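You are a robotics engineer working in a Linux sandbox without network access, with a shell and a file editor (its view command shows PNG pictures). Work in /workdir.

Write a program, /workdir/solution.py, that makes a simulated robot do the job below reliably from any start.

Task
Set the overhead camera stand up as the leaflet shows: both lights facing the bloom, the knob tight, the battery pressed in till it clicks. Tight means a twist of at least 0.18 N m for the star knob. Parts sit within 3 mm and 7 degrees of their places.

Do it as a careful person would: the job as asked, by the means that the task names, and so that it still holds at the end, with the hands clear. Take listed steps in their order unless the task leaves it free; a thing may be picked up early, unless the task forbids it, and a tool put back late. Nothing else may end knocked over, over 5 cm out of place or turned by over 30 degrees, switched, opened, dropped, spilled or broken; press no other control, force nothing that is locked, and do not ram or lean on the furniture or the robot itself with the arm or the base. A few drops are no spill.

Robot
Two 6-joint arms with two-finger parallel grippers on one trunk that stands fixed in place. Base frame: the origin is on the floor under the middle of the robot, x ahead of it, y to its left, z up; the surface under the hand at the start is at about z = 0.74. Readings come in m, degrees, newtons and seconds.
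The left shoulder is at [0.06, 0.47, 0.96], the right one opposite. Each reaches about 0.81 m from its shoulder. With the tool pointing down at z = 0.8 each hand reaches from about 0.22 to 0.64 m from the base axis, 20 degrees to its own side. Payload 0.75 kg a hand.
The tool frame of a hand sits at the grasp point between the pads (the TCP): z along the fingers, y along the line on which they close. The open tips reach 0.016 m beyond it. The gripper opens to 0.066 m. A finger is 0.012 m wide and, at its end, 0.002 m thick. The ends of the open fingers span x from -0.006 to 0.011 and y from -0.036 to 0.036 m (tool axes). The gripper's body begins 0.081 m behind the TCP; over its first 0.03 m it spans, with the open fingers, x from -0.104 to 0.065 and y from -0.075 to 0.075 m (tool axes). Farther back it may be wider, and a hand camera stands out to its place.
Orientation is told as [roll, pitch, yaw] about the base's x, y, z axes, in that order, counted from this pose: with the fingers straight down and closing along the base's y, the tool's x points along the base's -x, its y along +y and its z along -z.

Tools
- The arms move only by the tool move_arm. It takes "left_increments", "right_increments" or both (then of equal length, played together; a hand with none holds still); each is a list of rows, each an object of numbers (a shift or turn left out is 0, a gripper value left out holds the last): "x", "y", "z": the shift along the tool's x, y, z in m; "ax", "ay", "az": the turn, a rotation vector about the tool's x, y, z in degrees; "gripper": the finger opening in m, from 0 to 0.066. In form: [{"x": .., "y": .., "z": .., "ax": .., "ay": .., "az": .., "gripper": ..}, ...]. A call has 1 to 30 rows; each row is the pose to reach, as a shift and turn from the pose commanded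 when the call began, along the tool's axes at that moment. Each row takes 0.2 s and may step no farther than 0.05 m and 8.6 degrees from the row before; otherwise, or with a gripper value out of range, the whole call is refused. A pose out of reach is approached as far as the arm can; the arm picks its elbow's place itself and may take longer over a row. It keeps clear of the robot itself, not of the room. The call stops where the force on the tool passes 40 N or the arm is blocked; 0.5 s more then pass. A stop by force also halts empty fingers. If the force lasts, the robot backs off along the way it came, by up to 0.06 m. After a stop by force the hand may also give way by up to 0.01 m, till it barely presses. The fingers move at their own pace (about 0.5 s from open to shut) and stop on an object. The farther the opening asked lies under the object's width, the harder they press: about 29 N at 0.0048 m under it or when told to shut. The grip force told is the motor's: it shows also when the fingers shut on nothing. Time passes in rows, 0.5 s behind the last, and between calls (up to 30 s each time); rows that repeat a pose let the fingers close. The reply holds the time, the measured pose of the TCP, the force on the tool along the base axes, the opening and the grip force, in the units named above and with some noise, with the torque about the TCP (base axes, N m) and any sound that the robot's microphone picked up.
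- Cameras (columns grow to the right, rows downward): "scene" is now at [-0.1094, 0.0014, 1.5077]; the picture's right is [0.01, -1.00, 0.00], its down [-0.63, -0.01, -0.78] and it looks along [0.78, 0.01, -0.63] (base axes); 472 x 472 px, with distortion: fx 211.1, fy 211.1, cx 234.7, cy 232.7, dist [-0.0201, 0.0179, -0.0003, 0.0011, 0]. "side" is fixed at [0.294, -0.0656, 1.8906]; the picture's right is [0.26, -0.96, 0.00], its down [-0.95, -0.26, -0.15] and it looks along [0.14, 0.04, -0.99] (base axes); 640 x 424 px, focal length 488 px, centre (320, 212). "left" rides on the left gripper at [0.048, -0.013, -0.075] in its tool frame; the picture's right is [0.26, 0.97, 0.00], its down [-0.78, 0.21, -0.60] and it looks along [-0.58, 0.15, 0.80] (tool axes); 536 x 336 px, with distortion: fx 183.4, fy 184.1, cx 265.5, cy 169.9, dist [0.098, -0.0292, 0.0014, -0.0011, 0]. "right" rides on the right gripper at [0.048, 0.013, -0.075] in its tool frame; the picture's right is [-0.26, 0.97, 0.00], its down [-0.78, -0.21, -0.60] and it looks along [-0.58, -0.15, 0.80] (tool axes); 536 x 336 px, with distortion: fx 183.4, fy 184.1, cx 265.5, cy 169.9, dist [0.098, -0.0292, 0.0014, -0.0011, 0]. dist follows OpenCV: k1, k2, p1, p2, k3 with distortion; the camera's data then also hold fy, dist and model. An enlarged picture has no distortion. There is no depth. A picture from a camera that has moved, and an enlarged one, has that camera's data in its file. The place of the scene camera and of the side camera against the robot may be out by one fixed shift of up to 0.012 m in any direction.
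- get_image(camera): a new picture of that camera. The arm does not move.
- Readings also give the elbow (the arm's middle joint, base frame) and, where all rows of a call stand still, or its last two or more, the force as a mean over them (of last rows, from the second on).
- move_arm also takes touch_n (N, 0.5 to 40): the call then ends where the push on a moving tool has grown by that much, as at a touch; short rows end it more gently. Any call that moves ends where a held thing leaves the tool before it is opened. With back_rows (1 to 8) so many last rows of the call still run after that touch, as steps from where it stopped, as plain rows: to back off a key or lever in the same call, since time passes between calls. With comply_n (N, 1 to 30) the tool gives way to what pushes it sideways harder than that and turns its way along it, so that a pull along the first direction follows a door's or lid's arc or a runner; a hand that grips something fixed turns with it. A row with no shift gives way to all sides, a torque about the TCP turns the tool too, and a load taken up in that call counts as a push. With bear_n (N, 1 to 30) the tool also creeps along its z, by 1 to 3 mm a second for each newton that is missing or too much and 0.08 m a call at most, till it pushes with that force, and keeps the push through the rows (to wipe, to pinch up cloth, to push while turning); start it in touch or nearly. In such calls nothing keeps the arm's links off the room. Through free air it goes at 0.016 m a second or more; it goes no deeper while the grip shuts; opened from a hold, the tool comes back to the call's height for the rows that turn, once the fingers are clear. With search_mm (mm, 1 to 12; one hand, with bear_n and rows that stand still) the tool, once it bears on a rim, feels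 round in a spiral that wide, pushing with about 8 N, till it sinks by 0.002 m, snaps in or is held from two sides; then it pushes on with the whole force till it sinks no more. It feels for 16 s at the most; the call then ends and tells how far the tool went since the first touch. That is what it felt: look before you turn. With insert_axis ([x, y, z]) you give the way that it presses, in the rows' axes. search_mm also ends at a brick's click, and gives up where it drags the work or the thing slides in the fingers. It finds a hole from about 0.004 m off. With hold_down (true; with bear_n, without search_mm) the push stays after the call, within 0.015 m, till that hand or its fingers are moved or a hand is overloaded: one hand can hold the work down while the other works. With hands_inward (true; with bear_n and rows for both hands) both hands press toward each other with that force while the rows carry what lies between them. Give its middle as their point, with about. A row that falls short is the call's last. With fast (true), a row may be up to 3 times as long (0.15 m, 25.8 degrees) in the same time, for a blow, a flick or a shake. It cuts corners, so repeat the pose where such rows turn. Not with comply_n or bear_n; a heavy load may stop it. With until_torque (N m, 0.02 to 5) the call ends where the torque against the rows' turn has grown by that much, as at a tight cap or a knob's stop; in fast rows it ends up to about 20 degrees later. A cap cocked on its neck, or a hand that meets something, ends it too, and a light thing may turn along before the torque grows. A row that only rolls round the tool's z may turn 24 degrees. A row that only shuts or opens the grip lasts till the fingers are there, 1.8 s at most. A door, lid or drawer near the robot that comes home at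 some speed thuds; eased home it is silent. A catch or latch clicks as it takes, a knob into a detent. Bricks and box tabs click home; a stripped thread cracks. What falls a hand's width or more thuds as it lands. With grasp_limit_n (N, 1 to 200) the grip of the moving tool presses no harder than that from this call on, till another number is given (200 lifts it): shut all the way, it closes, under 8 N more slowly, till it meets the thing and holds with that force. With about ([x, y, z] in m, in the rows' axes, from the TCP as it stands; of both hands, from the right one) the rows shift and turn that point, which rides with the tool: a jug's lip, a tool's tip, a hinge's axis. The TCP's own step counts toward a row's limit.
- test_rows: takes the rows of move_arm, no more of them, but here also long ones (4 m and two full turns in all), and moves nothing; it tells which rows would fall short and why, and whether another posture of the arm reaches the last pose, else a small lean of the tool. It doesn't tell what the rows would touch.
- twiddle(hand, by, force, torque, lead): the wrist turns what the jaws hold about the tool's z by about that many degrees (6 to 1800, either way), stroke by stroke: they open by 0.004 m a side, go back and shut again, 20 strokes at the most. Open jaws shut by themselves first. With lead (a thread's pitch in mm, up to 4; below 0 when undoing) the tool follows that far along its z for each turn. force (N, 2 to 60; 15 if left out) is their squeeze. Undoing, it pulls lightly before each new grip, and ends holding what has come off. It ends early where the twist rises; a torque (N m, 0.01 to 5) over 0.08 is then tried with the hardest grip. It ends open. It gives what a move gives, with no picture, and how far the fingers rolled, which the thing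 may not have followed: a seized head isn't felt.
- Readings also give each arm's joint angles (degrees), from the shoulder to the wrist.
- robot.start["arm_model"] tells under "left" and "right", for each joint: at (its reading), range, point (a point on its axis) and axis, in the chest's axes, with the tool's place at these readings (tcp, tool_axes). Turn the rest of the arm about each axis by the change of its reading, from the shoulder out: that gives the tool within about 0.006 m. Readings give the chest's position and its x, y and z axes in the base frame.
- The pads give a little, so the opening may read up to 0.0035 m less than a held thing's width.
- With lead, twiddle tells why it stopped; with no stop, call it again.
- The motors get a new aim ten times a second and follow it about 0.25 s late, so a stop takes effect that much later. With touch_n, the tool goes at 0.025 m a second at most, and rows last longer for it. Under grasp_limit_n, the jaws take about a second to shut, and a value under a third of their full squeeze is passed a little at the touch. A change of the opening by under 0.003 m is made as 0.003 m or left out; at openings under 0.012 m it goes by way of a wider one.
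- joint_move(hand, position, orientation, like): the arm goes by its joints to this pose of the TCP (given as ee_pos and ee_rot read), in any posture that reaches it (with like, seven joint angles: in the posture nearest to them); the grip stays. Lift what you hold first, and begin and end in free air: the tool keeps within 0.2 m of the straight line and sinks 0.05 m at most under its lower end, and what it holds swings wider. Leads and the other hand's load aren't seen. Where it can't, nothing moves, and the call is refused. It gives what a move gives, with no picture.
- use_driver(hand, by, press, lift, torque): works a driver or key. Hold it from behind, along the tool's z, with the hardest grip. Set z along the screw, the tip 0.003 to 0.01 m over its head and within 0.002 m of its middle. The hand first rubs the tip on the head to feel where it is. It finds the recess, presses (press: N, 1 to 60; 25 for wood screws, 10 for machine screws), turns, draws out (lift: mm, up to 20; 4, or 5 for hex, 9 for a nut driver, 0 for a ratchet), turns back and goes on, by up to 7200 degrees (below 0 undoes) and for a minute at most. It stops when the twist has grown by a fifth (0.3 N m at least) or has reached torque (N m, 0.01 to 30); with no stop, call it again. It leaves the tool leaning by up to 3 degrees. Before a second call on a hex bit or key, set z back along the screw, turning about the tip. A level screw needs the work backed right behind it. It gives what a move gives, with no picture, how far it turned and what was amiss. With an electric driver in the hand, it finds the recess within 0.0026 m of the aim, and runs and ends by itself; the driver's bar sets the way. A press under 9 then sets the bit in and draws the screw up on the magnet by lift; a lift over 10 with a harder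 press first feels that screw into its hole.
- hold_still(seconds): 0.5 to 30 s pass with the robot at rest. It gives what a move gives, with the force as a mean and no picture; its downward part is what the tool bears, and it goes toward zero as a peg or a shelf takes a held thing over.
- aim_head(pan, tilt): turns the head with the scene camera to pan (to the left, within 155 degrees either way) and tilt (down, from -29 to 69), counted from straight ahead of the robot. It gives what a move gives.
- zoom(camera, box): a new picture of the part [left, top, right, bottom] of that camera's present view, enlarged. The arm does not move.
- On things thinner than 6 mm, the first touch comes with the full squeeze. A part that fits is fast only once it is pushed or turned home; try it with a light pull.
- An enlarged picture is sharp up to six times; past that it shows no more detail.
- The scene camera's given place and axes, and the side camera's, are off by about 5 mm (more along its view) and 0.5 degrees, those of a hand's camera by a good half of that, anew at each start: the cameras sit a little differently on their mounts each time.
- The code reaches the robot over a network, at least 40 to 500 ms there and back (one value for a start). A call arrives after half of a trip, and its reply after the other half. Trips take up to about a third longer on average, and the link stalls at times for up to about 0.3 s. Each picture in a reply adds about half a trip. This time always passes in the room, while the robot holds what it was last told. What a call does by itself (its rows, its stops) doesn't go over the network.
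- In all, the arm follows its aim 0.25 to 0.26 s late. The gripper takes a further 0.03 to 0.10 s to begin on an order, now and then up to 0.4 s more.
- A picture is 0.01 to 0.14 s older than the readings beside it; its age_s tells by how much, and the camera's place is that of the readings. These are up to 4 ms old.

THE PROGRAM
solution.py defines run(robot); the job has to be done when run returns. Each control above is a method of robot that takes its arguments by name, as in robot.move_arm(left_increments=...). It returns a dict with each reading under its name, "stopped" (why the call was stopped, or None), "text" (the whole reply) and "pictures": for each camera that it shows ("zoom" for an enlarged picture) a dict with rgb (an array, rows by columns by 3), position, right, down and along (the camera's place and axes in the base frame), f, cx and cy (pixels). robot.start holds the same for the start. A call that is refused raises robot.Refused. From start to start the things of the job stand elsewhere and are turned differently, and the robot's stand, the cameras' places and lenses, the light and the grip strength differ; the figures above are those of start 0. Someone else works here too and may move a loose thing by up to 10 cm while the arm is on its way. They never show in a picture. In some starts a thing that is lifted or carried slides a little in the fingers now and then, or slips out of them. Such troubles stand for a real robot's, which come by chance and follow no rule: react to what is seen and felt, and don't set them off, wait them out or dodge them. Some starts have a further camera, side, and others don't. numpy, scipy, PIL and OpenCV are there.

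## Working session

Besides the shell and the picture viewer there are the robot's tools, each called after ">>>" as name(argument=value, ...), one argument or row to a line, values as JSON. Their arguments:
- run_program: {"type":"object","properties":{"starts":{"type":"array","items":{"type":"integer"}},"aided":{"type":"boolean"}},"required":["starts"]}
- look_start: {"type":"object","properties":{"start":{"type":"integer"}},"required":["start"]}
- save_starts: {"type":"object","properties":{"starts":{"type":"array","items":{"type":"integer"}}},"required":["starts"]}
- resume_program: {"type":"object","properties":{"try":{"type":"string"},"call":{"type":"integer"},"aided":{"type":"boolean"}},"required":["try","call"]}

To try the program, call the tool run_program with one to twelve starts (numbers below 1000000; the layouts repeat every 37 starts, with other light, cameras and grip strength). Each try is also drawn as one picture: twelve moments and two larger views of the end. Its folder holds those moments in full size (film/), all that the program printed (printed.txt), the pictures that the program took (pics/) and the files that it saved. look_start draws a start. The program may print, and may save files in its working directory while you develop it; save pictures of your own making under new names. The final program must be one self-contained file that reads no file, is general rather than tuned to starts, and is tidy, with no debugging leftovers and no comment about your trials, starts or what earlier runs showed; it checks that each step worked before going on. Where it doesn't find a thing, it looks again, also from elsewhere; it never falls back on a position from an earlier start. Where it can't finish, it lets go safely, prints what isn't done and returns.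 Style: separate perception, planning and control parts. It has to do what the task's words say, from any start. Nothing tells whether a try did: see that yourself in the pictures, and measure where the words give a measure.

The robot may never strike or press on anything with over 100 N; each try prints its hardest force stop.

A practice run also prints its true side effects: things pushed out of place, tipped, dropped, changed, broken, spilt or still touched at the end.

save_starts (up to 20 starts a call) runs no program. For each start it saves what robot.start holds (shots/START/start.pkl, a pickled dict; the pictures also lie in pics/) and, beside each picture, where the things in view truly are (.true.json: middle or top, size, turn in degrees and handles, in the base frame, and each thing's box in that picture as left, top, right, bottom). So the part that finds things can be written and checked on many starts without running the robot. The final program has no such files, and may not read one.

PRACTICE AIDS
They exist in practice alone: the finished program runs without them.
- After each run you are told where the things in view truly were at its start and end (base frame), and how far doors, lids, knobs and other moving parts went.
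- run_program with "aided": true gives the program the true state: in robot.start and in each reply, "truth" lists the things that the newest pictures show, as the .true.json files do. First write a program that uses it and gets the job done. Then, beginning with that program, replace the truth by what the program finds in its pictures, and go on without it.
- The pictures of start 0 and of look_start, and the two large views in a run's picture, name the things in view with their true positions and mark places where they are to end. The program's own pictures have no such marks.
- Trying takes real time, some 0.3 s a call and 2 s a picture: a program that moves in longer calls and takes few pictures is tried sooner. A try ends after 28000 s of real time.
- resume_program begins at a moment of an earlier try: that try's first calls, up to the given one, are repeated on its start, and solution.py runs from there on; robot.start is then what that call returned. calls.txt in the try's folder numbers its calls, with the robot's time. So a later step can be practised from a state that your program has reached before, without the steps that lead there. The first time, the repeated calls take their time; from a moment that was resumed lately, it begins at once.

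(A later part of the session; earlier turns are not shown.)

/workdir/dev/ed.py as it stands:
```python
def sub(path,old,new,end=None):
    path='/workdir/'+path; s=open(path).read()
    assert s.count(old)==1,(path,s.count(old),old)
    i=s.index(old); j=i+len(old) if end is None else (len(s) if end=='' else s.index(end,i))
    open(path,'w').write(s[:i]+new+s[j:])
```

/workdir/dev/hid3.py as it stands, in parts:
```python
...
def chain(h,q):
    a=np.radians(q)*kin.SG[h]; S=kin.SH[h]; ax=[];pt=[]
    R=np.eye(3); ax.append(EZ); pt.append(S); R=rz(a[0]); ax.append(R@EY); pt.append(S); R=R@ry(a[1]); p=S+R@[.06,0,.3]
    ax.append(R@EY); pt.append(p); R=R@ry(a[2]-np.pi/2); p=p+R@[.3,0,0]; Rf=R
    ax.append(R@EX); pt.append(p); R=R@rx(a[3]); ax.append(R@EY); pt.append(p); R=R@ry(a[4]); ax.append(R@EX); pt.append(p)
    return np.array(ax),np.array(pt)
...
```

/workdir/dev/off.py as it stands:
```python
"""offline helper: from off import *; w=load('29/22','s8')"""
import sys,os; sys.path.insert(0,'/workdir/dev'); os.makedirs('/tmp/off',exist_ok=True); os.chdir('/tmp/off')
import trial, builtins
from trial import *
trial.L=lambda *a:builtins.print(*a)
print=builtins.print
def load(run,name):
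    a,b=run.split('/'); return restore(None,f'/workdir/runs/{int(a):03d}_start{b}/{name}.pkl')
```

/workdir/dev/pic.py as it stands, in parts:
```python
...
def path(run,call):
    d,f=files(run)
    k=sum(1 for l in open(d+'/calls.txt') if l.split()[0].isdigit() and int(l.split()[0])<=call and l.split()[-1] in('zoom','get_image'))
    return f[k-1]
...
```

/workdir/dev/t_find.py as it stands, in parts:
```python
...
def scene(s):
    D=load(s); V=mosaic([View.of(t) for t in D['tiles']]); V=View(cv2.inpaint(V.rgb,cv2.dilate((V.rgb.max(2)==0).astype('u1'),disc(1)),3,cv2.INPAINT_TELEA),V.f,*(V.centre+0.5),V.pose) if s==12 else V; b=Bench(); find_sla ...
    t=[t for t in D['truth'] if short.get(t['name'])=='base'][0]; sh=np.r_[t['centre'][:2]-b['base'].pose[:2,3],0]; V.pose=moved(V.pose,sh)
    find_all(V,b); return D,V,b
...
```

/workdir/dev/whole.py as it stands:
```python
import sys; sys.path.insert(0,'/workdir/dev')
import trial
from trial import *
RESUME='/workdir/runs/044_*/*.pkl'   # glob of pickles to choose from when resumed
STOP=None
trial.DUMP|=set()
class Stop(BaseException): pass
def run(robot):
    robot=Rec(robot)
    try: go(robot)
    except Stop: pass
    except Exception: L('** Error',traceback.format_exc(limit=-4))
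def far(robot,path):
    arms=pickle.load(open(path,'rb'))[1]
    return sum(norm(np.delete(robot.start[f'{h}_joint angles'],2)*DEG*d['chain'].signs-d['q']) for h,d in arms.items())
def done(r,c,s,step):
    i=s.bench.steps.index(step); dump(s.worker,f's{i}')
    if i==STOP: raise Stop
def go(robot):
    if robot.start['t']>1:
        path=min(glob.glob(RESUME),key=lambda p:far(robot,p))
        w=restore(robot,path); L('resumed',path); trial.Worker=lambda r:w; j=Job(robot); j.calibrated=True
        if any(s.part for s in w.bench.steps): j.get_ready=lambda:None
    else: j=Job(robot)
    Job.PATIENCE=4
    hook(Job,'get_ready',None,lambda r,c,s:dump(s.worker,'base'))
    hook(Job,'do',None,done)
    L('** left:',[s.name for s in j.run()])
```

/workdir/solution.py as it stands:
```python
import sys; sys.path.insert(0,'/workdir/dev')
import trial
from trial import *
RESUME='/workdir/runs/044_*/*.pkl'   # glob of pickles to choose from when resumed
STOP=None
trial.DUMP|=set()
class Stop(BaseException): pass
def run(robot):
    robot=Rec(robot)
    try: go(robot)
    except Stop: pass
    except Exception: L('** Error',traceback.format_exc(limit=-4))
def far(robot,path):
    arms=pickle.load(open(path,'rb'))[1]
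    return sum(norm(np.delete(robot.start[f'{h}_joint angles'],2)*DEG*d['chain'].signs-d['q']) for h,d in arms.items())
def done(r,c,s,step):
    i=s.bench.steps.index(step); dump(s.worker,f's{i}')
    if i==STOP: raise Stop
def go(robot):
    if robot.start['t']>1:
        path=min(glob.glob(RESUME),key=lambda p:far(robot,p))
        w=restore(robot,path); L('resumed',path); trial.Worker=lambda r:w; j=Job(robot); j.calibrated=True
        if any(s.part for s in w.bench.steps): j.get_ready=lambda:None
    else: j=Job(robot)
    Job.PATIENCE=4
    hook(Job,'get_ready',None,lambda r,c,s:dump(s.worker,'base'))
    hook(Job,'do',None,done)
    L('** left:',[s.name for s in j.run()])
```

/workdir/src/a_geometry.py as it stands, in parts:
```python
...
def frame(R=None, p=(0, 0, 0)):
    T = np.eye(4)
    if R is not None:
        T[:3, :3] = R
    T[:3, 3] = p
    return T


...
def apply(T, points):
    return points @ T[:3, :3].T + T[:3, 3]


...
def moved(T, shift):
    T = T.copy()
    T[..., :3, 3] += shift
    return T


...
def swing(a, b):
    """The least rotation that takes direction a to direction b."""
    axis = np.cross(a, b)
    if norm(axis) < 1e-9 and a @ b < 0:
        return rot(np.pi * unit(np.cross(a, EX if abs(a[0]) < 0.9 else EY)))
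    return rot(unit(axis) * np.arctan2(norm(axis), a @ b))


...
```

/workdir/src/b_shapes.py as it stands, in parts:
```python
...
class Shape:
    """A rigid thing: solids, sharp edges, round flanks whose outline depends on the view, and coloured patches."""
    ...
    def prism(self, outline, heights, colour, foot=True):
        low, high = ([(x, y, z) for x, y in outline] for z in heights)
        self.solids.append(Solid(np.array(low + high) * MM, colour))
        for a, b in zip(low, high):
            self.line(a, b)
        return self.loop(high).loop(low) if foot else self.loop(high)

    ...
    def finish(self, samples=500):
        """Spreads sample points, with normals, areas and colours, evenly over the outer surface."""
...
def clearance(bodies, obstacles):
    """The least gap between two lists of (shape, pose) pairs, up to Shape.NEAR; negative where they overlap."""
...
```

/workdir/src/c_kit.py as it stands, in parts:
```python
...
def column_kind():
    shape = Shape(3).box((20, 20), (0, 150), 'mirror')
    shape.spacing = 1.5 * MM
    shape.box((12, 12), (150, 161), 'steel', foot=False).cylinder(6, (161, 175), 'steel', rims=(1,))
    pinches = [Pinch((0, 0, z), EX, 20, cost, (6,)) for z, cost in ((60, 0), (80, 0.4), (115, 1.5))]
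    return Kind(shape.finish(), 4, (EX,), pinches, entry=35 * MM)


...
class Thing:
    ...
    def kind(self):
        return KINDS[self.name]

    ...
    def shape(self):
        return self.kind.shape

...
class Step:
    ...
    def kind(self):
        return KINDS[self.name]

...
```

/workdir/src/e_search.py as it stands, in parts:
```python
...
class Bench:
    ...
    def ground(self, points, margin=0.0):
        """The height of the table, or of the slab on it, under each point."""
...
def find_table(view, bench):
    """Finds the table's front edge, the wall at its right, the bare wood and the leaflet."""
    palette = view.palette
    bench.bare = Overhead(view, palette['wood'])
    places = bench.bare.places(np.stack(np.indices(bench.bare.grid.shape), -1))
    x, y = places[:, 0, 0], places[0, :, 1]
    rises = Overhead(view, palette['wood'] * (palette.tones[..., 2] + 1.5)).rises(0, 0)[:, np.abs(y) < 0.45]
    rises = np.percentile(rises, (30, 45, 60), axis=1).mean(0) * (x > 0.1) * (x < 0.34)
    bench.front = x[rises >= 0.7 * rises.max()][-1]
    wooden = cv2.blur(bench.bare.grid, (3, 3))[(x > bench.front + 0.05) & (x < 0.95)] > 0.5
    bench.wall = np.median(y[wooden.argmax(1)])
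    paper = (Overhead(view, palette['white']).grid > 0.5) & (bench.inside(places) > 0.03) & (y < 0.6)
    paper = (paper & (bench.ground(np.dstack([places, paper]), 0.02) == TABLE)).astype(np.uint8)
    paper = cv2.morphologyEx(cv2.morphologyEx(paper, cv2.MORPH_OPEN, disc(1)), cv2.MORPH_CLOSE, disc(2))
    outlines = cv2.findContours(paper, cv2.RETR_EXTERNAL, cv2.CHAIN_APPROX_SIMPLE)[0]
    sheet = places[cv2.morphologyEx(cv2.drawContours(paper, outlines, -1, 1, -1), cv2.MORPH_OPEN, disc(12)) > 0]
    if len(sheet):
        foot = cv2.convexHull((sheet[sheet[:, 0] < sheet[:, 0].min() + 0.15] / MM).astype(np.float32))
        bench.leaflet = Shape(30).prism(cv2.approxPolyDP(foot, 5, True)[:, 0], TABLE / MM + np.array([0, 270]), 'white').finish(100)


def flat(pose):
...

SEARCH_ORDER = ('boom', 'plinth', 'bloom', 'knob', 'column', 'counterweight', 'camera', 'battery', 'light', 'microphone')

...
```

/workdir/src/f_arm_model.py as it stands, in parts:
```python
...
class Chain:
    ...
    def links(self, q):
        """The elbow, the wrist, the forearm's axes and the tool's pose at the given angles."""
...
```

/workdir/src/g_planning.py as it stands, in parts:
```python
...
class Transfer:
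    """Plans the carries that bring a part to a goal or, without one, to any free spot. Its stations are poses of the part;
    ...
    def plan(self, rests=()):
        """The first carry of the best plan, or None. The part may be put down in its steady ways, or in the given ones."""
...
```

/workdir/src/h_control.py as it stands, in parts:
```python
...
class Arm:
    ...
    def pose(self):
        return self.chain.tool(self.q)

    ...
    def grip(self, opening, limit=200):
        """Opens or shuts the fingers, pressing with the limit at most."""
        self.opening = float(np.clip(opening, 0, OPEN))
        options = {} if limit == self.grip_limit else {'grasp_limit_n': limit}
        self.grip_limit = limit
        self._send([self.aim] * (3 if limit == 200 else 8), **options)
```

View /tmp/a.png

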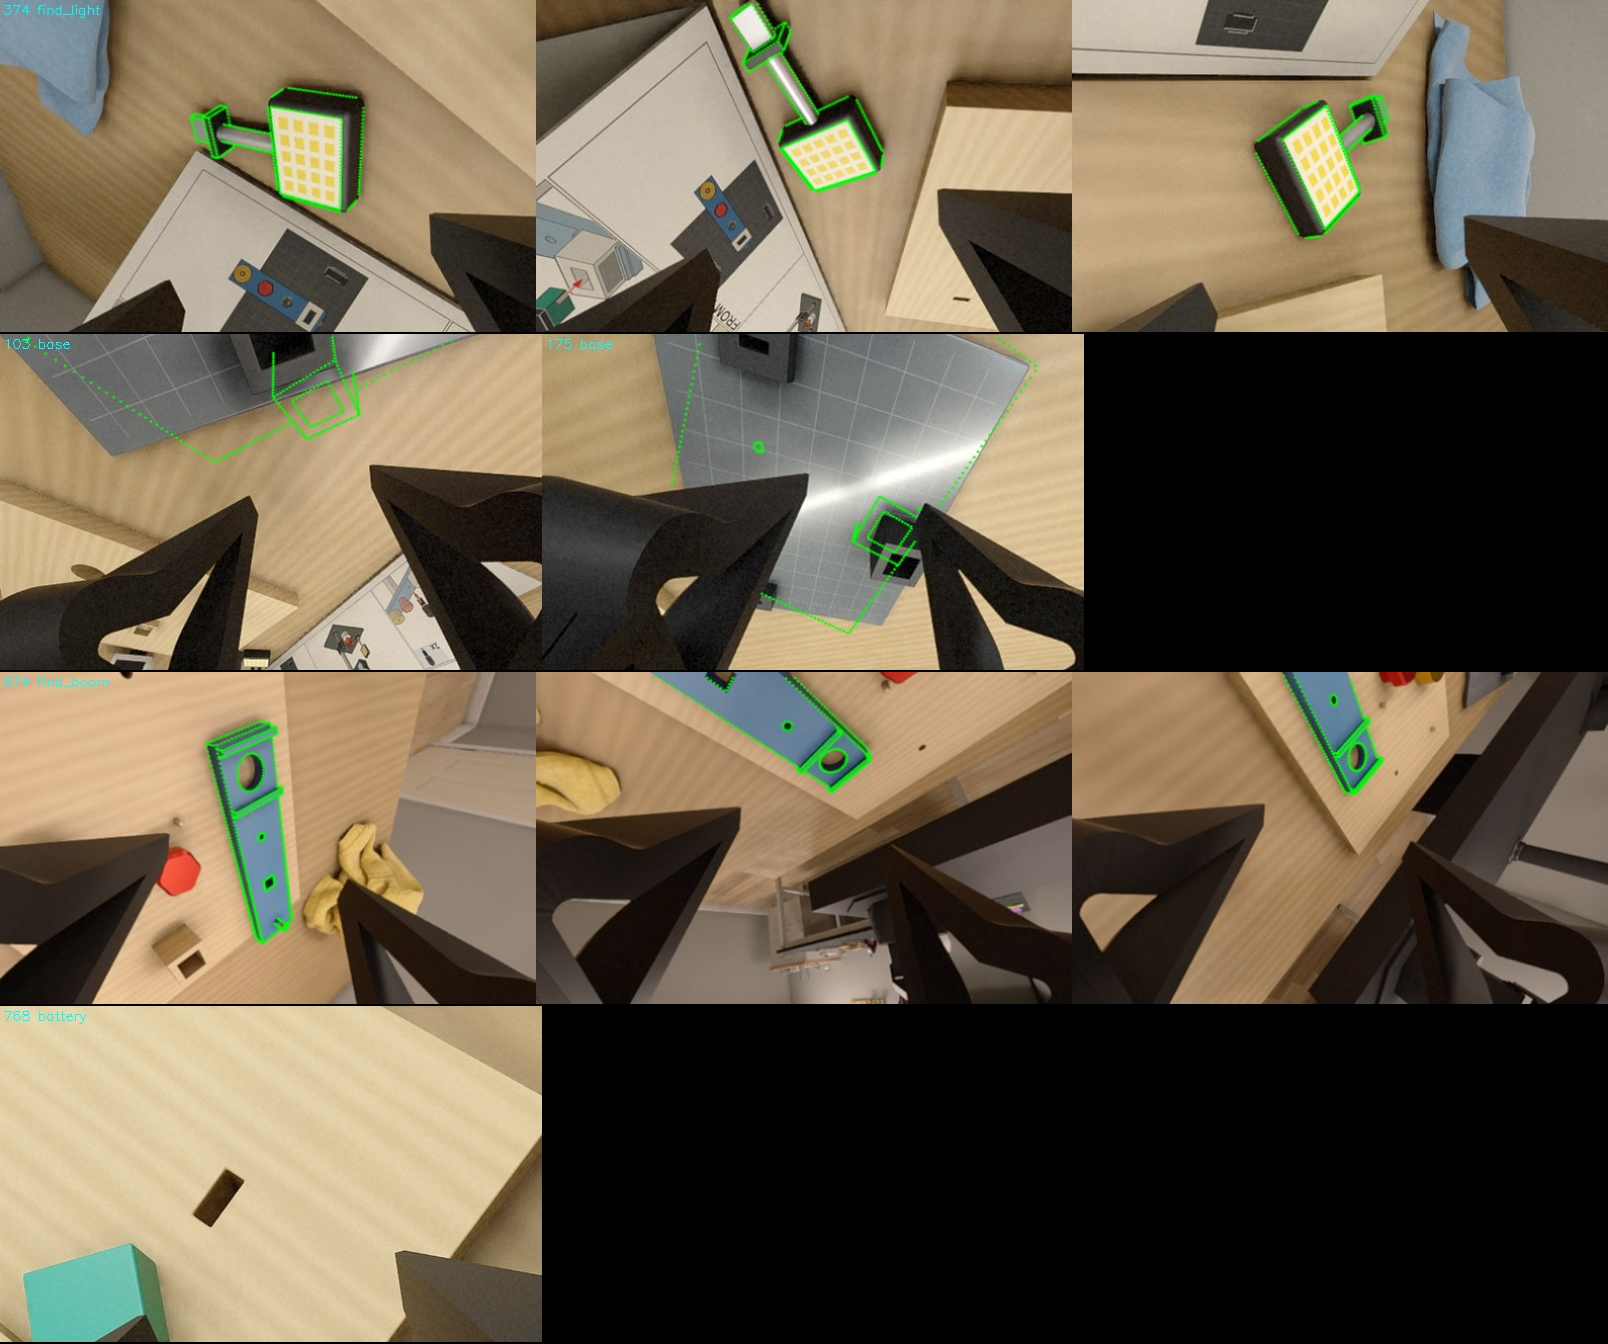

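```bash
cd /workdir && cat > /tmp/t.py <<'E'
import sys; sys.path.insert(0,'/workdir/dev')
from off import *
import json
for f in sorted(glob.glob('/workdir/shots/35/pics/*scene.true.json'))[:1]:
    for t in json.load(open(f)) if isinstance(json.load(open(f)),list) else json.load(open(f)).get('things',[]):
        if 'leaflet' in t['name']: print(t)
w=load('44/35','s2'); b=w.bench
print(b.leaflet.corners[b.leaflet.corners[:,2]<0.8][:,:2]*1e3)
p=[q for q in b.parts if q.name=='light' and not q.parent][0]
print(p.pose[:3,3]*1e3,p.middle*1e3)
T=Transfer(w.room,p,b.steps[3].target); print(len(T.links[T.links[:,0]==0]), T.plan())
lf=b.leaflet; b.leaflet=None
T=Transfer(w.room,p,b.steps[3].target); m=T.plan()
E
python3 /tmp/t.py; ls shots | head -40 | tr '\n' ' '; sed -n '/^def hand_with/,/^def /p;/^class Chain/,/def allows/p' src/b_shapes.py | head -50
```

```text
{'name': 'camera stand leaflet', 'centre': [0.771, -0.328, 0.873], 'size': [0.42, 0.193, 0.265], 'yaw': -85.0, 'tilt': 0, 'foot_top_z': [0.74, 1.005], 'box': [245, 142, 341, 216]}
[[ 706. -124.]
 [ 678. -144.]
 [ 670. -172.]
 [ 702. -528.]
 [ 722. -556.]
 [ 818. -596.]
 [ 818. -116.]]
[ 680.  -544.8  748.3] [ 660.8 -501.9  748.5]
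 plan light NONE 54 0.3s
54 None
 plan light  right cost 4.7 last True w46 tip [-1.2  0.  65.1] tilts 37>52 open 60,60 to [267.8 -57.  752.3] st 2 chk 9 0.1s
0 1 10 1000 1001 1002 1003 11 12 13 14 15 16 17 18 19 2 20 21 22 23 24 25 26 27 28 29 3 30 31 32 33 34 35 36 37 38 39 4 40 
```

View /workdir/runs/044_start35/v/0101_survey.jpg

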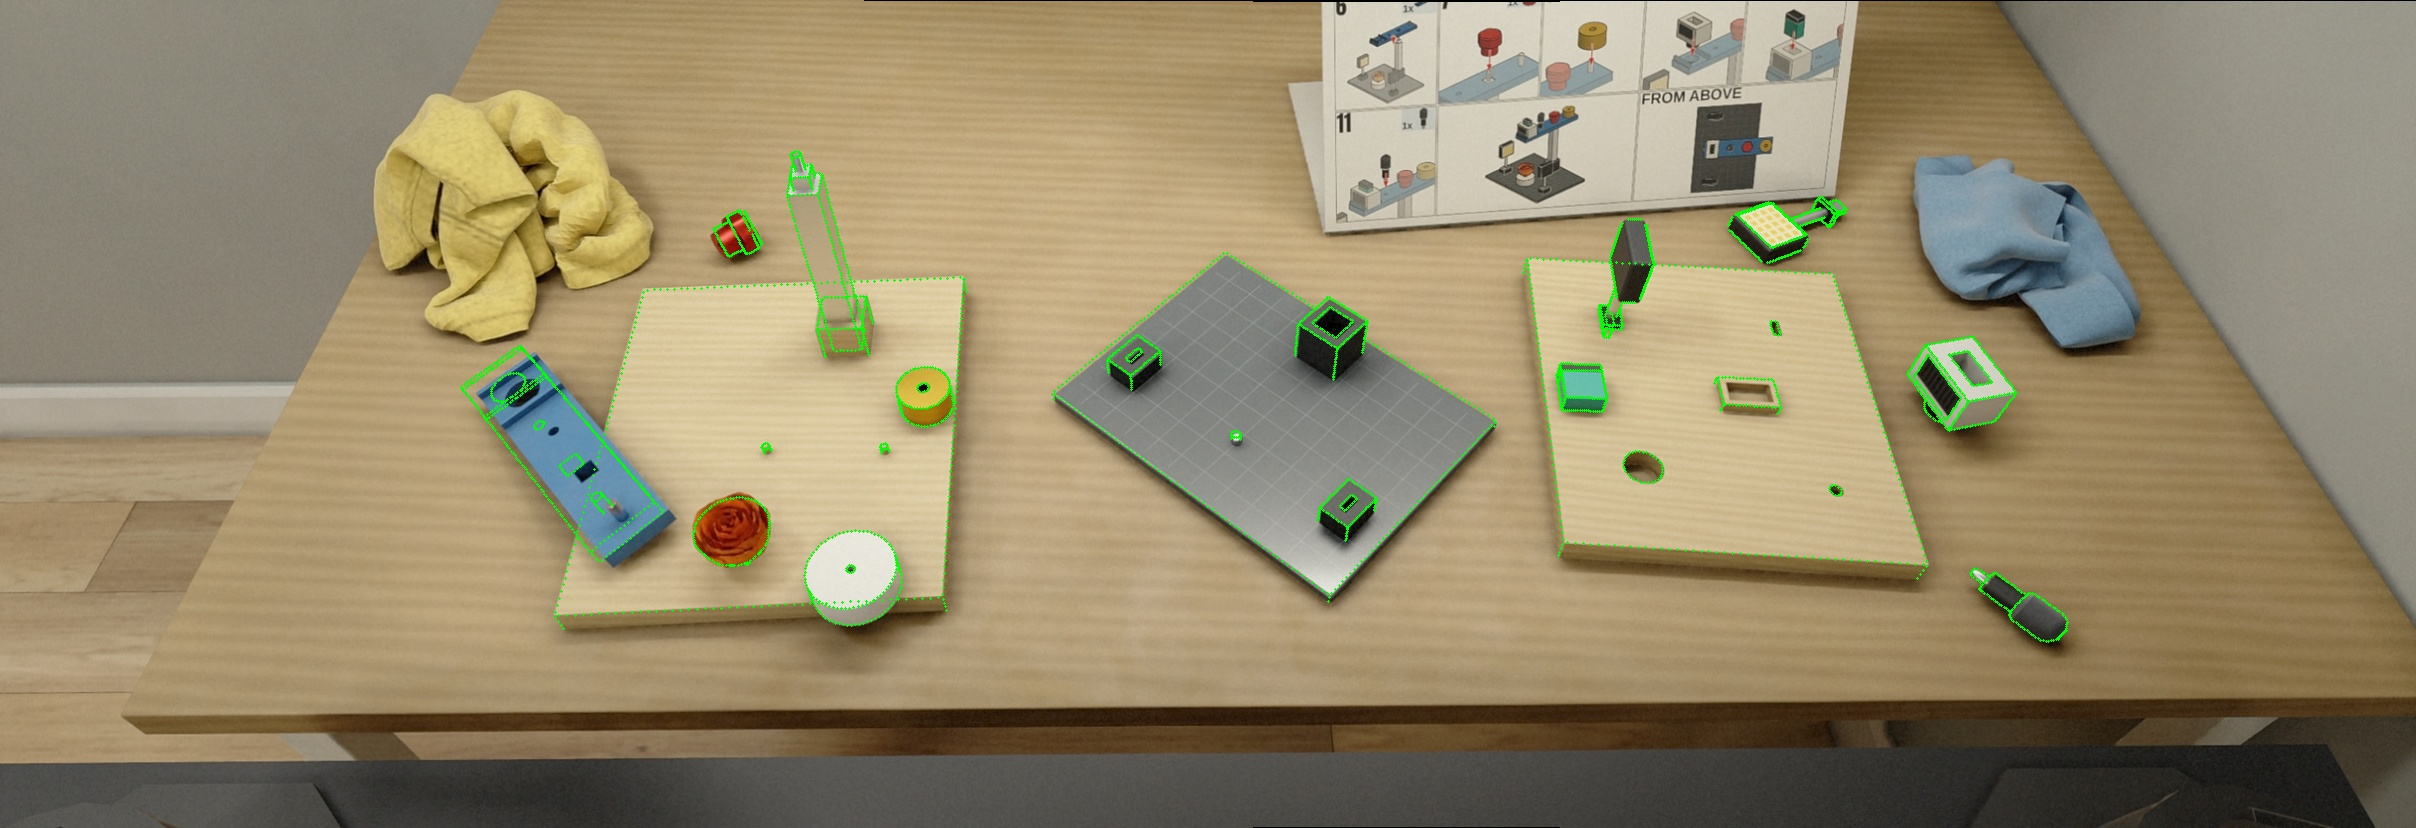

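```bash
cd /workdir && cat src/b_shapes.py
```

```text
# ======================================================================================================================
# Shapes: convex solids and the lines that show on them (built from dimensions in mm)
# ======================================================================================================================

SIGHT_LINES = directions(120)


class Solid:
    """A convex body with one colour."""

    def __init__(self, corners, colour):
        self.corners, self.colour = np.asarray(corners, float), colour
        self.hull = ConvexHull(self.corners)
        planes = self.hull.equations
        self.planes = planes[np.unique(planes.round(6), axis=0, return_index=True)[1]]
        self.middle = (self.corners.min(0) + self.corners.max(0)) / 2
        self.radius = norm(self.corners - self.middle, axis=1).max()

    def distance(self, points):
        """Negative inside; outside, never more than the true distance."""
        return (points @ self.planes[:, :3].T + self.planes[:, 3]).max(-1)

    def hides(self, eye, points, slack):
        """Which of the points cannot be seen from the eye, with the solid shrunk by the slack."""
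        at_eye = self.planes[:, :3] @ eye + self.planes[:, 3] + slack
        at_point = points @ self.planes[:, :3].T + self.planes[:, 3] + slack
        rate = at_point - at_eye
        crossing = -at_eye / np.where(np.abs(rate) < 1e-12, 1e-12, rate)
        enter = np.where(rate < 0, crossing, 0).max(1)
        leave = np.where(rate >= 0, crossing, 1).min(1)
        return np.maximum(enter, 0) < np.minimum(leave, 1)


class Shape:
    """A rigid thing: solids, sharp edges, round flanks whose outline depends on the view, and coloured patches."""

    NEAR = 30 * MM

    def __init__(self, spacing=2.0):
        self.spacing, self.soft = spacing * MM, None
        self.ragged = None      # for a thing of which only the outline is known: how uneven that is, by colour
        self.solids, self.flanks, self.bulges, self.patches = [], [], [], []
        self.edge_points, self.edge_tangents = np.zeros((0, 3)), np.zeros((0, 3))

    def _edge(self, points, tangents):
        self.edge_points = np.vstack([self.edge_points, points])
        self.edge_tangents = np.vstack([self.edge_tangents, np.broadcast_to(tangents, points.shape)])
        return self

    def _fractions(self, length, least):
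        count = max(least, int(round(length / self.spacing)))
        return (np.arange(count)[:, None] + 0.5) / count

    def line(self, a, b):
        a, b = np.array(a) * MM, np.array(b) * MM
        return self._edge(a + self._fractions(norm(b - a), 2) * (b - a), unit(b - a))

    def loop(self, corners):
        for a, b in zip(corners, np.roll(corners, -1, axis=0)):
            self.line(a, b)
        return self

    def rectangle(self, size, z, at=(0, 0)):
        signs = ((1, 1), (-1, 1), (-1, -1), (1, -1))
        return self.loop([(at[0] + i * size[0] / 2, at[1] + j * size[1] / 2, z) for i, j in signs])

    def circle(self, diameter, z, at=(0, 0)):
        a = 2 * np.pi * self._fractions(np.pi * diameter * MM, 12)
        out = np.hstack([np.cos(a), np.sin(a), 0 * a])
        return self._edge((out * diameter / 2 + (*at, z)) * MM, np.cross(EZ, out))

    def prism(self, outline, heights, colour, foot=True):
        low, high = ([(x, y, z) for x, y in outline] for z in heights)
        self.solids.append(Solid(np.array(low + high) * MM, colour))
        for a, b in zip(low, high):
            self.line(a, b)
        return self.loop(high).loop(low) if foot else self.loop(high)

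    def lofted(self, sections, colour='dark'):
        """A convex body through rectangular sections, each given as (z, x range, y range)."""
        rings = [[(xs[i], ys[j], z) for i, j in ((0, 0), (0, 1), (1, 1), (1, 0))] for z, xs, ys in sections]
        self.solids.append(Solid(np.vstack(rings) * MM, colour))
        for ring, following in zip(rings, rings[1:]):
            for a, b in zip(ring, following):
                self.line(a, b)
        return self.loop(rings[0]).loop(rings[-1])

    def box(self, size, heights, colour, at=(0, 0), foot=True):
        signs = ((1, 1), (-1, 1), (-1, -1), (1, -1))
        return self.prism([(at[0] + i * size[0] / 2, at[1] + j * size[1] / 2) for i, j in signs], heights, colour, foot)

    def turned(self, profile, colour, at=(0, 0), rims=(0, -1)):
        """A convex body of revolution about z from (diameter, z) pairs; rims says which of them show as circles."""
        a = np.arange(20) * np.pi / 10
        self.solids.append(Solid([np.array([at[0] + d / 2 * np.cos(t), at[1] + d / 2 * np.sin(t), z]) * MM
                                  for d, z in profile for t in a], colour))
        for (d0, z0), (d1, z1) in zip(profile, profile[1:]):
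            self.flanks.append(np.array([*at, d0 / 2, z0, d1 / 2, z1]) * MM)
        for i in rims:
            self.circle(*profile[i], at)
        for trio in zip(profile, profile[1:], profile[2:]):
            self.bulges.append(np.array(trio) * (MM / 2, MM))
        return self

    def cylinder(self, diameter, heights, colour, at=(0, 0), rims=(0, -1)):
        return self.turned([(diameter, z) for z in heights], colour, at, rims)

    def lobed(self, count, depth, profile, colour, rounding=6):
        """A wavy body about z from (mean radius, z) pairs, the first two of which bound its upright flank."""
        a = np.arange(4 * count) * np.pi / (2 * count)
        out = np.c_[np.cos(a), np.sin(a)]
        rings = [np.c_[out * (radius + depth * np.cos(count * a))[:, None], np.full(len(a), z)] for radius, z in profile]
        self.solids.append(Solid(np.vstack(rings) * MM, colour))
        for lobe in out[::4] * (profile[0][0] + depth - rounding):
            self.flanks.append(np.array([*lobe, rounding, profile[0][1], rounding, profile[1][1]]) * MM)
        for ring in rings:
            self.loop(ring)
        return self

    def soft_box(self, size, heights, radius, colour):
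        """A box with rounded edges: only its outline is sharp."""
        half = np.array([size[0] / 2, size[1] / 2, (heights[1] - heights[0]) / 2]) - radius
        middle = np.array([0, 0, np.mean(heights)])
        signs = np.array(list(itertools.product((-1, 1), repeat=3)))
        bulges = np.vstack([np.eye(3), unit(1 - np.eye(3))])
        self.solids.append(Solid([(middle + s * (half + radius * b)) * MM for s in signs for b in bulges], colour))
        self.soft = (middle * MM, half * MM, radius * MM)
        return self

    def patch(self, low, high, colour):
        """The surface within this box has a colour of its own."""
        self.patches.append((np.array(low) * MM, np.array(high) * MM, colour))
        return self

    def edges(self, eye):
        """Points and directions of all lines that may show from the eye (given in the shape's frame)."""
        points, tangents = [self.edge_points], [self.edge_tangents]
        for x, y, r0, z0, r1, z1 in self.flanks:
            away = np.hypot(eye[0] - x, eye[1] - y)
            cosine = (r0 + (r1 - r0) * (eye[2] - z0) / (z1 - z0)) / max(away, 1e-9)
            for side in (-1, 1) if abs(cosine) < 1 else ():
                a = np.arctan2(eye[1] - y, eye[0] - x) + side * np.arccos(cosine)
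                low, high = (np.array([x + r * np.cos(a), y + r * np.sin(a), z]) for r, z in ((r0, z0), (r1, z1)))
                points.append(low + self._fractions(norm(high - low), 1) * (high - low))
                tangents.append(np.broadcast_to(unit(high - low), points[-1].shape))
        for trio in self.bulges:
            a = 2 * np.pi * self._fractions(2 * np.pi * trio[1, 0], 12)
            out = np.hstack([np.cos(a), np.sin(a), 0 * a])
            ring = out * trio[1, 0] + trio[1, 1] * EZ
            below, above = (((eye - ring) * (out * rise - EZ * widening)).sum(1) > 0 for widening, rise in np.diff(trio, axis=0))
            points.append(ring[below != above])
            tangents.append(np.cross(EZ, out[below != above]))
        if self.soft:
            middle, half, radius = self.soft
            for axis, i, j in itertools.product(range(3), (-1, 1), (-1, 1)):
                along, corner = np.eye(3)[axis], np.roll([0, i, j], axis)
                centre = middle + corner * half
                out = unit(np.cross(along, eye - centre))
                out = out * np.sign(out @ corner)
                if (out * corner).min() >= 0:
                    points.append(centre + radius * out + (2 * self._fractions(2 * half[axis], 2) - 1) * half * along)
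                    tangents.append(np.broadcast_to(along, points[-1].shape))
        return np.vstack(points), np.vstack(tangents)

    def hides(self, eye, points, slack=0.15 * MM):
        hidden = np.zeros(len(points), bool)
        rays = points - eye
        lengths = np.maximum((rays * rays).sum(1), 1e-12)
        for solid in self.solids:
            reach = np.clip(rays @ (solid.middle - eye) / lengths, 0, 1)
            near = ~hidden & (norm(eye + reach[:, None] * rays - solid.middle, axis=1) < solid.radius)
            if near.any():
                hidden[near] = solid.hides(eye, points[near], slack)
        return hidden

    def distance(self, points):
        return np.min([solid.distance(points) for solid in self.solids], axis=0)

    def nearest(self, points):
        """The least distance to any of the points, or NEAR if they are all farther off."""
        points = points[((points > self.low - self.NEAR) & (points < self.high + self.NEAR)).all(1)]
        return min(self.distance(points).min(), self.NEAR) if len(points) else self.NEAR

    def finish(self, samples=500):
        """Spreads sample points, with normals, areas and colours, evenly over the outer surface."""
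        self.corners = np.vstack([solid.corners for solid in self.solids])
        cloud = [self.corners, self.edge_points]
        self.corners = self.corners[ConvexHull(self.corners).vertices]
        self.low, self.high = self.corners.min(0), self.corners.max(0)
        self.middle = (self.low + self.high) / 2
        self.radius = norm(self.corners - self.middle, axis=1).max()
        faces = np.vstack([solid.corners[solid.hull.simplices] for solid in self.solids])
        normals = np.vstack([solid.hull.equations[:, :3] for solid in self.solids])
        colours = np.concatenate([[solid.colour] * len(solid.hull.simplices) for solid in self.solids]).astype(object)
        areas = np.cumsum(norm(np.cross(faces[:, 1] - faces[:, 0], faces[:, 2] - faces[:, 0]), axis=1)) / 2
        index = np.arange(samples) + 0.5
        face = np.searchsorted(areas, index / samples * areas[-1])
        weights = np.outer(index, (0.7548776662, 0.5698402910)) % 1
        weights = np.where(weights.sum(1, keepdims=True) > 1, 1 - weights, weights)
        points = faces[face, 0] + np.einsum('nk,nkd->nd', weights, faces[face, 1:] - faces[face, :1])
        normals, colours = normals[face], colours[face]
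        for low, high, colour in self.patches:
            colours[((points >= low - 1e-5) & (points <= high + 1e-5)).all(1)] = colour
        outer = self.distance(points + 0.2 * MM * normals) > 0
        self.skin, self.skin_normals, self.skin_colours = points[outer], normals[outer], colours[outer]
        self.skin_area = areas[-1] / samples
        self.cloud = thinned(np.vstack(cloud + [self.skin]), 3.5 * MM)
        self.outline = np.vstack([self.corners, self.skin[::8]])
        return self

    def exposure(self):
        """For each of the sight lines, which points of the skin are not covered by another of the solids."""
        lifted = self.skin + 0.3 * MM * self.skin_normals
        return np.array([~self.hides(self.middle + line, lifted) | (self.skin_normals @ line < 0.1) for line in SIGHT_LINES])


def hidden_by(bodies, eye, points):
    """Which of the points are covered by one of the (shape, pose) pairs."""
    hidden = np.zeros(len(points), bool)
    for shape, pose in bodies:
        back = inv(pose)
        hidden[~hidden] = shape.hides(apply(back, eye), apply(back, points[~hidden]))
    return hidden


def clearance(bodies, obstacles):
    """The least gap between two lists of (shape, pose) pairs, up to Shape.NEAR; negative where they overlap."""
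    least = Shape.NEAR
    for (a, pose_a), (b, pose_b) in itertools.product(bodies, obstacles):
        middle = (apply(pose_a, a.middle) - pose_b[:3, 3]) @ pose_b[:3, :3]
        if norm(middle - np.clip(middle, b.low, b.high)) < a.radius + least:
            between = inv(pose_b) @ pose_a
            least = min(least, b.nearest(apply(between, a.cloud)), a.nearest(apply(inv(between), b.cloud)))
    return least
```

```bash
cd /workdir && cat > /tmp/e.py <<'E'
import sys; sys.path.insert(0,'/workdir/dev')
from ed import sub
sub('src/b_shapes.py','''    def prism(self, outline, heights, colour, foot=True):
        low, high = ([(x, y, z) for x, y in outline] for z in heights)
''','''    def prism(self, outline, heights, colour, foot=True, lean=0):
        low, high = ([(x + shift, y, z) for x, y in outline] for z, shift in zip(heights, (0, lean)))
''')
sub('src/e_search.py','''        foot = cv2.convexHull((sheet[sheet[:, 0] < sheet[:, 0].min() + 0.15] / MM).astype(np.float32))
        bench.leaflet = Shape(30).prism(cv2.approxPolyDP(foot, 5, True)[:, 0], TABLE / MM + np.array([0, 270]), 'white').finish(100)
''','''        foot = cv2.convexHull((sheet[sheet[:, 0] < sheet[:, 0].min() + 0.15] / MM).astype(np.float32))
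        heights = TABLE / MM + np.array([0, 270])
        bench.leaflet = Shape(30).prism(cv2.approxPolyDP(foot, 5, True)[:, 0], heights, 'white', lean=90).finish(100)
''')
E
python3 /tmp/e.py; cat > /tmp/mc2.py <<'E'
import sys; sys.path.insert(0,'/workdir/dev')
from off import *
import trial
trial.L=lambda *a:None
w=load('44/35','s2'); b=w.bench
c=b.leaflet.corners; b.leaflet=Shape(30).prism(np.array([[706,-124],[678,-144],[670,-172],[702,-528],[722,-556],[818,-596],[818,-116]]),(740,1010),'white',lean=90).finish(100)
p=[q for q in b.parts if q.name=='light' and not q.parent][0]
m=Transfer(w.room,p,b.steps[3].target).plan(); print(m and (m.grip.width,m.last,m.cost))
for q in b.parts:
    if not q.parent: q.pose=None
rnd=np.random.default_rng(1)
fixed=[(t.shape,t.pose) for t in b.slabs.values()]+[(b.leaflet,np.eye(4))]
for name in sys.argv[1:]:
    p=[q for q in b.parts if q.name==name and not q.parent]; 
    if not p: continue
    p=p[0]; bad=[]; N=20; t0=time.time()
    for n in range(N):
        rest=p.kind.rests[rnd.integers(len(p.kind.rests))]
        while True:
            R=rz(rnd.uniform(0,6.28))@swing(rest,EZ)
            c=np.r_[rnd.uniform(0.55,0.72),rnd.uniform(-0.66,-0.0) if name in('light','camera','battery','microphone') else rnd.uniform(0,0.62),0.8]
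            P=frame(R,c-R@p.shape.middle); g=b.ground(c[None])[0]
            P=moved(P,(g-apply(P,p.shape.corners)[:,2].min())*EZ)
            if (b.ground(apply(P,p.shape.outline))==g).mean()<0.9: continue
            d=clearance([(p.shape,moved(P,0.003*EZ))],fixed)
            if d>0.002: break
        p.pose=P
        if Transfer(w.room,p).plan() is None: bad.append((np.round(c[:2],2).tolist(),round(min(norm((c-a.chain.shoulder)[:2]) for a in w.arms.values()),2),round(clearance([(p.shape,P)],fixed[-1:]),3)))
    p.pose=None
    print(name,len(bad),'/',N,str(bad).replace('np.float64',''),f'{time.time()-t0:.0f}s',flush=True)
E
(python3 /tmp/mc2.py microphone battery camera light > /tmp/mc1.txt 2>&1 &  python3 /tmp/mc2.py knob column boom counterweight > /tmp/mc2.txt 2>&1; wait); cat /tmp/mc1.txt /tmp/mc2.txt | cut -c1-400
```

```text
(0.046, True, np.float64(4.693236128364001))
microphone 3 / 20 [([0.63, -0.01], (0.73), 0.03), ([0.58, -0.02], (0.69), 0.03), ([0.66, -0.05], (0.73), 0.03)] 16s
battery 1 / 20 [([0.6, -0.0], (0.72), 0.03)] 15s
camera 3 / 20 [([0.71, -0.65], (0.67), 0.03), ([0.66, -0.04], (0.74), 0.03), ([0.65, -0.02], (0.74), 0.03)] 10s
light 4 / 20 [([0.69, -0.11], (0.72), (0.003)), ([0.71, -0.03], (0.79), 0.03), ([0.67, -0.09], (0.72), (0.026)), ([0.63, -0.13], (0.66), (0.002))] 5s
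(0.046, True, np.float64(4.693236128364001))
knob 1 / 20 [([0.68, 0.09], (0.72), 0.03)] 15s
column 10 / 20 [([0.65, 0.02], (0.75), 0.03), ([0.71, 0.51], (0.65), 0.03), ([0.69, 0.1], (0.73), 0.03), ([0.62, 0.0], (0.73), 0.03), ([0.62, 0.07], (0.69), 0.03), ([0.69, 0.21], (0.68), 0.03), ([0.59, 0.05], (0.68), 0.03), ([0.68, 0.43], (0.62), 0.03), ([0.65, 0.6], (0.6), 0.03), ([0.68, 0.47], (0.62), 0.03)] 2s
boom 6 / 20 [([0.72, 0.39], (0.66), 0.03), ([0.71, 0.12], (0.74), 0.03), ([0.68, 0.22], (0.67), 0.03), ([0.63, 0.08], (0.69), 0.03), ([0.65, 0.02], (0.74), 0.03), ([0.71, 0.59], (0.66), 0.03)] 3s
counterweight 3 / 20 [([0.69, 0.03], (0.77), 0.03), ([0.65, 0.04], (0.73), 0.03), ([0.66, 0.03], (0.74), 0.03)] 7s
```

```bash
cd /workdir && sed -i 's/for z, cost in ((60, 0), (80, 0.4), (115, 1.5))\]/for z, cost in ((60, 0), (80, 0.4), (115, 1.5), (30, 3), (138, 3))]/' src/c_kit.py; sed -i "s#runs/044_#runs/045_#" dev/whole.py; cp dev/whole.py solution.py
```

```text
(no output)
```

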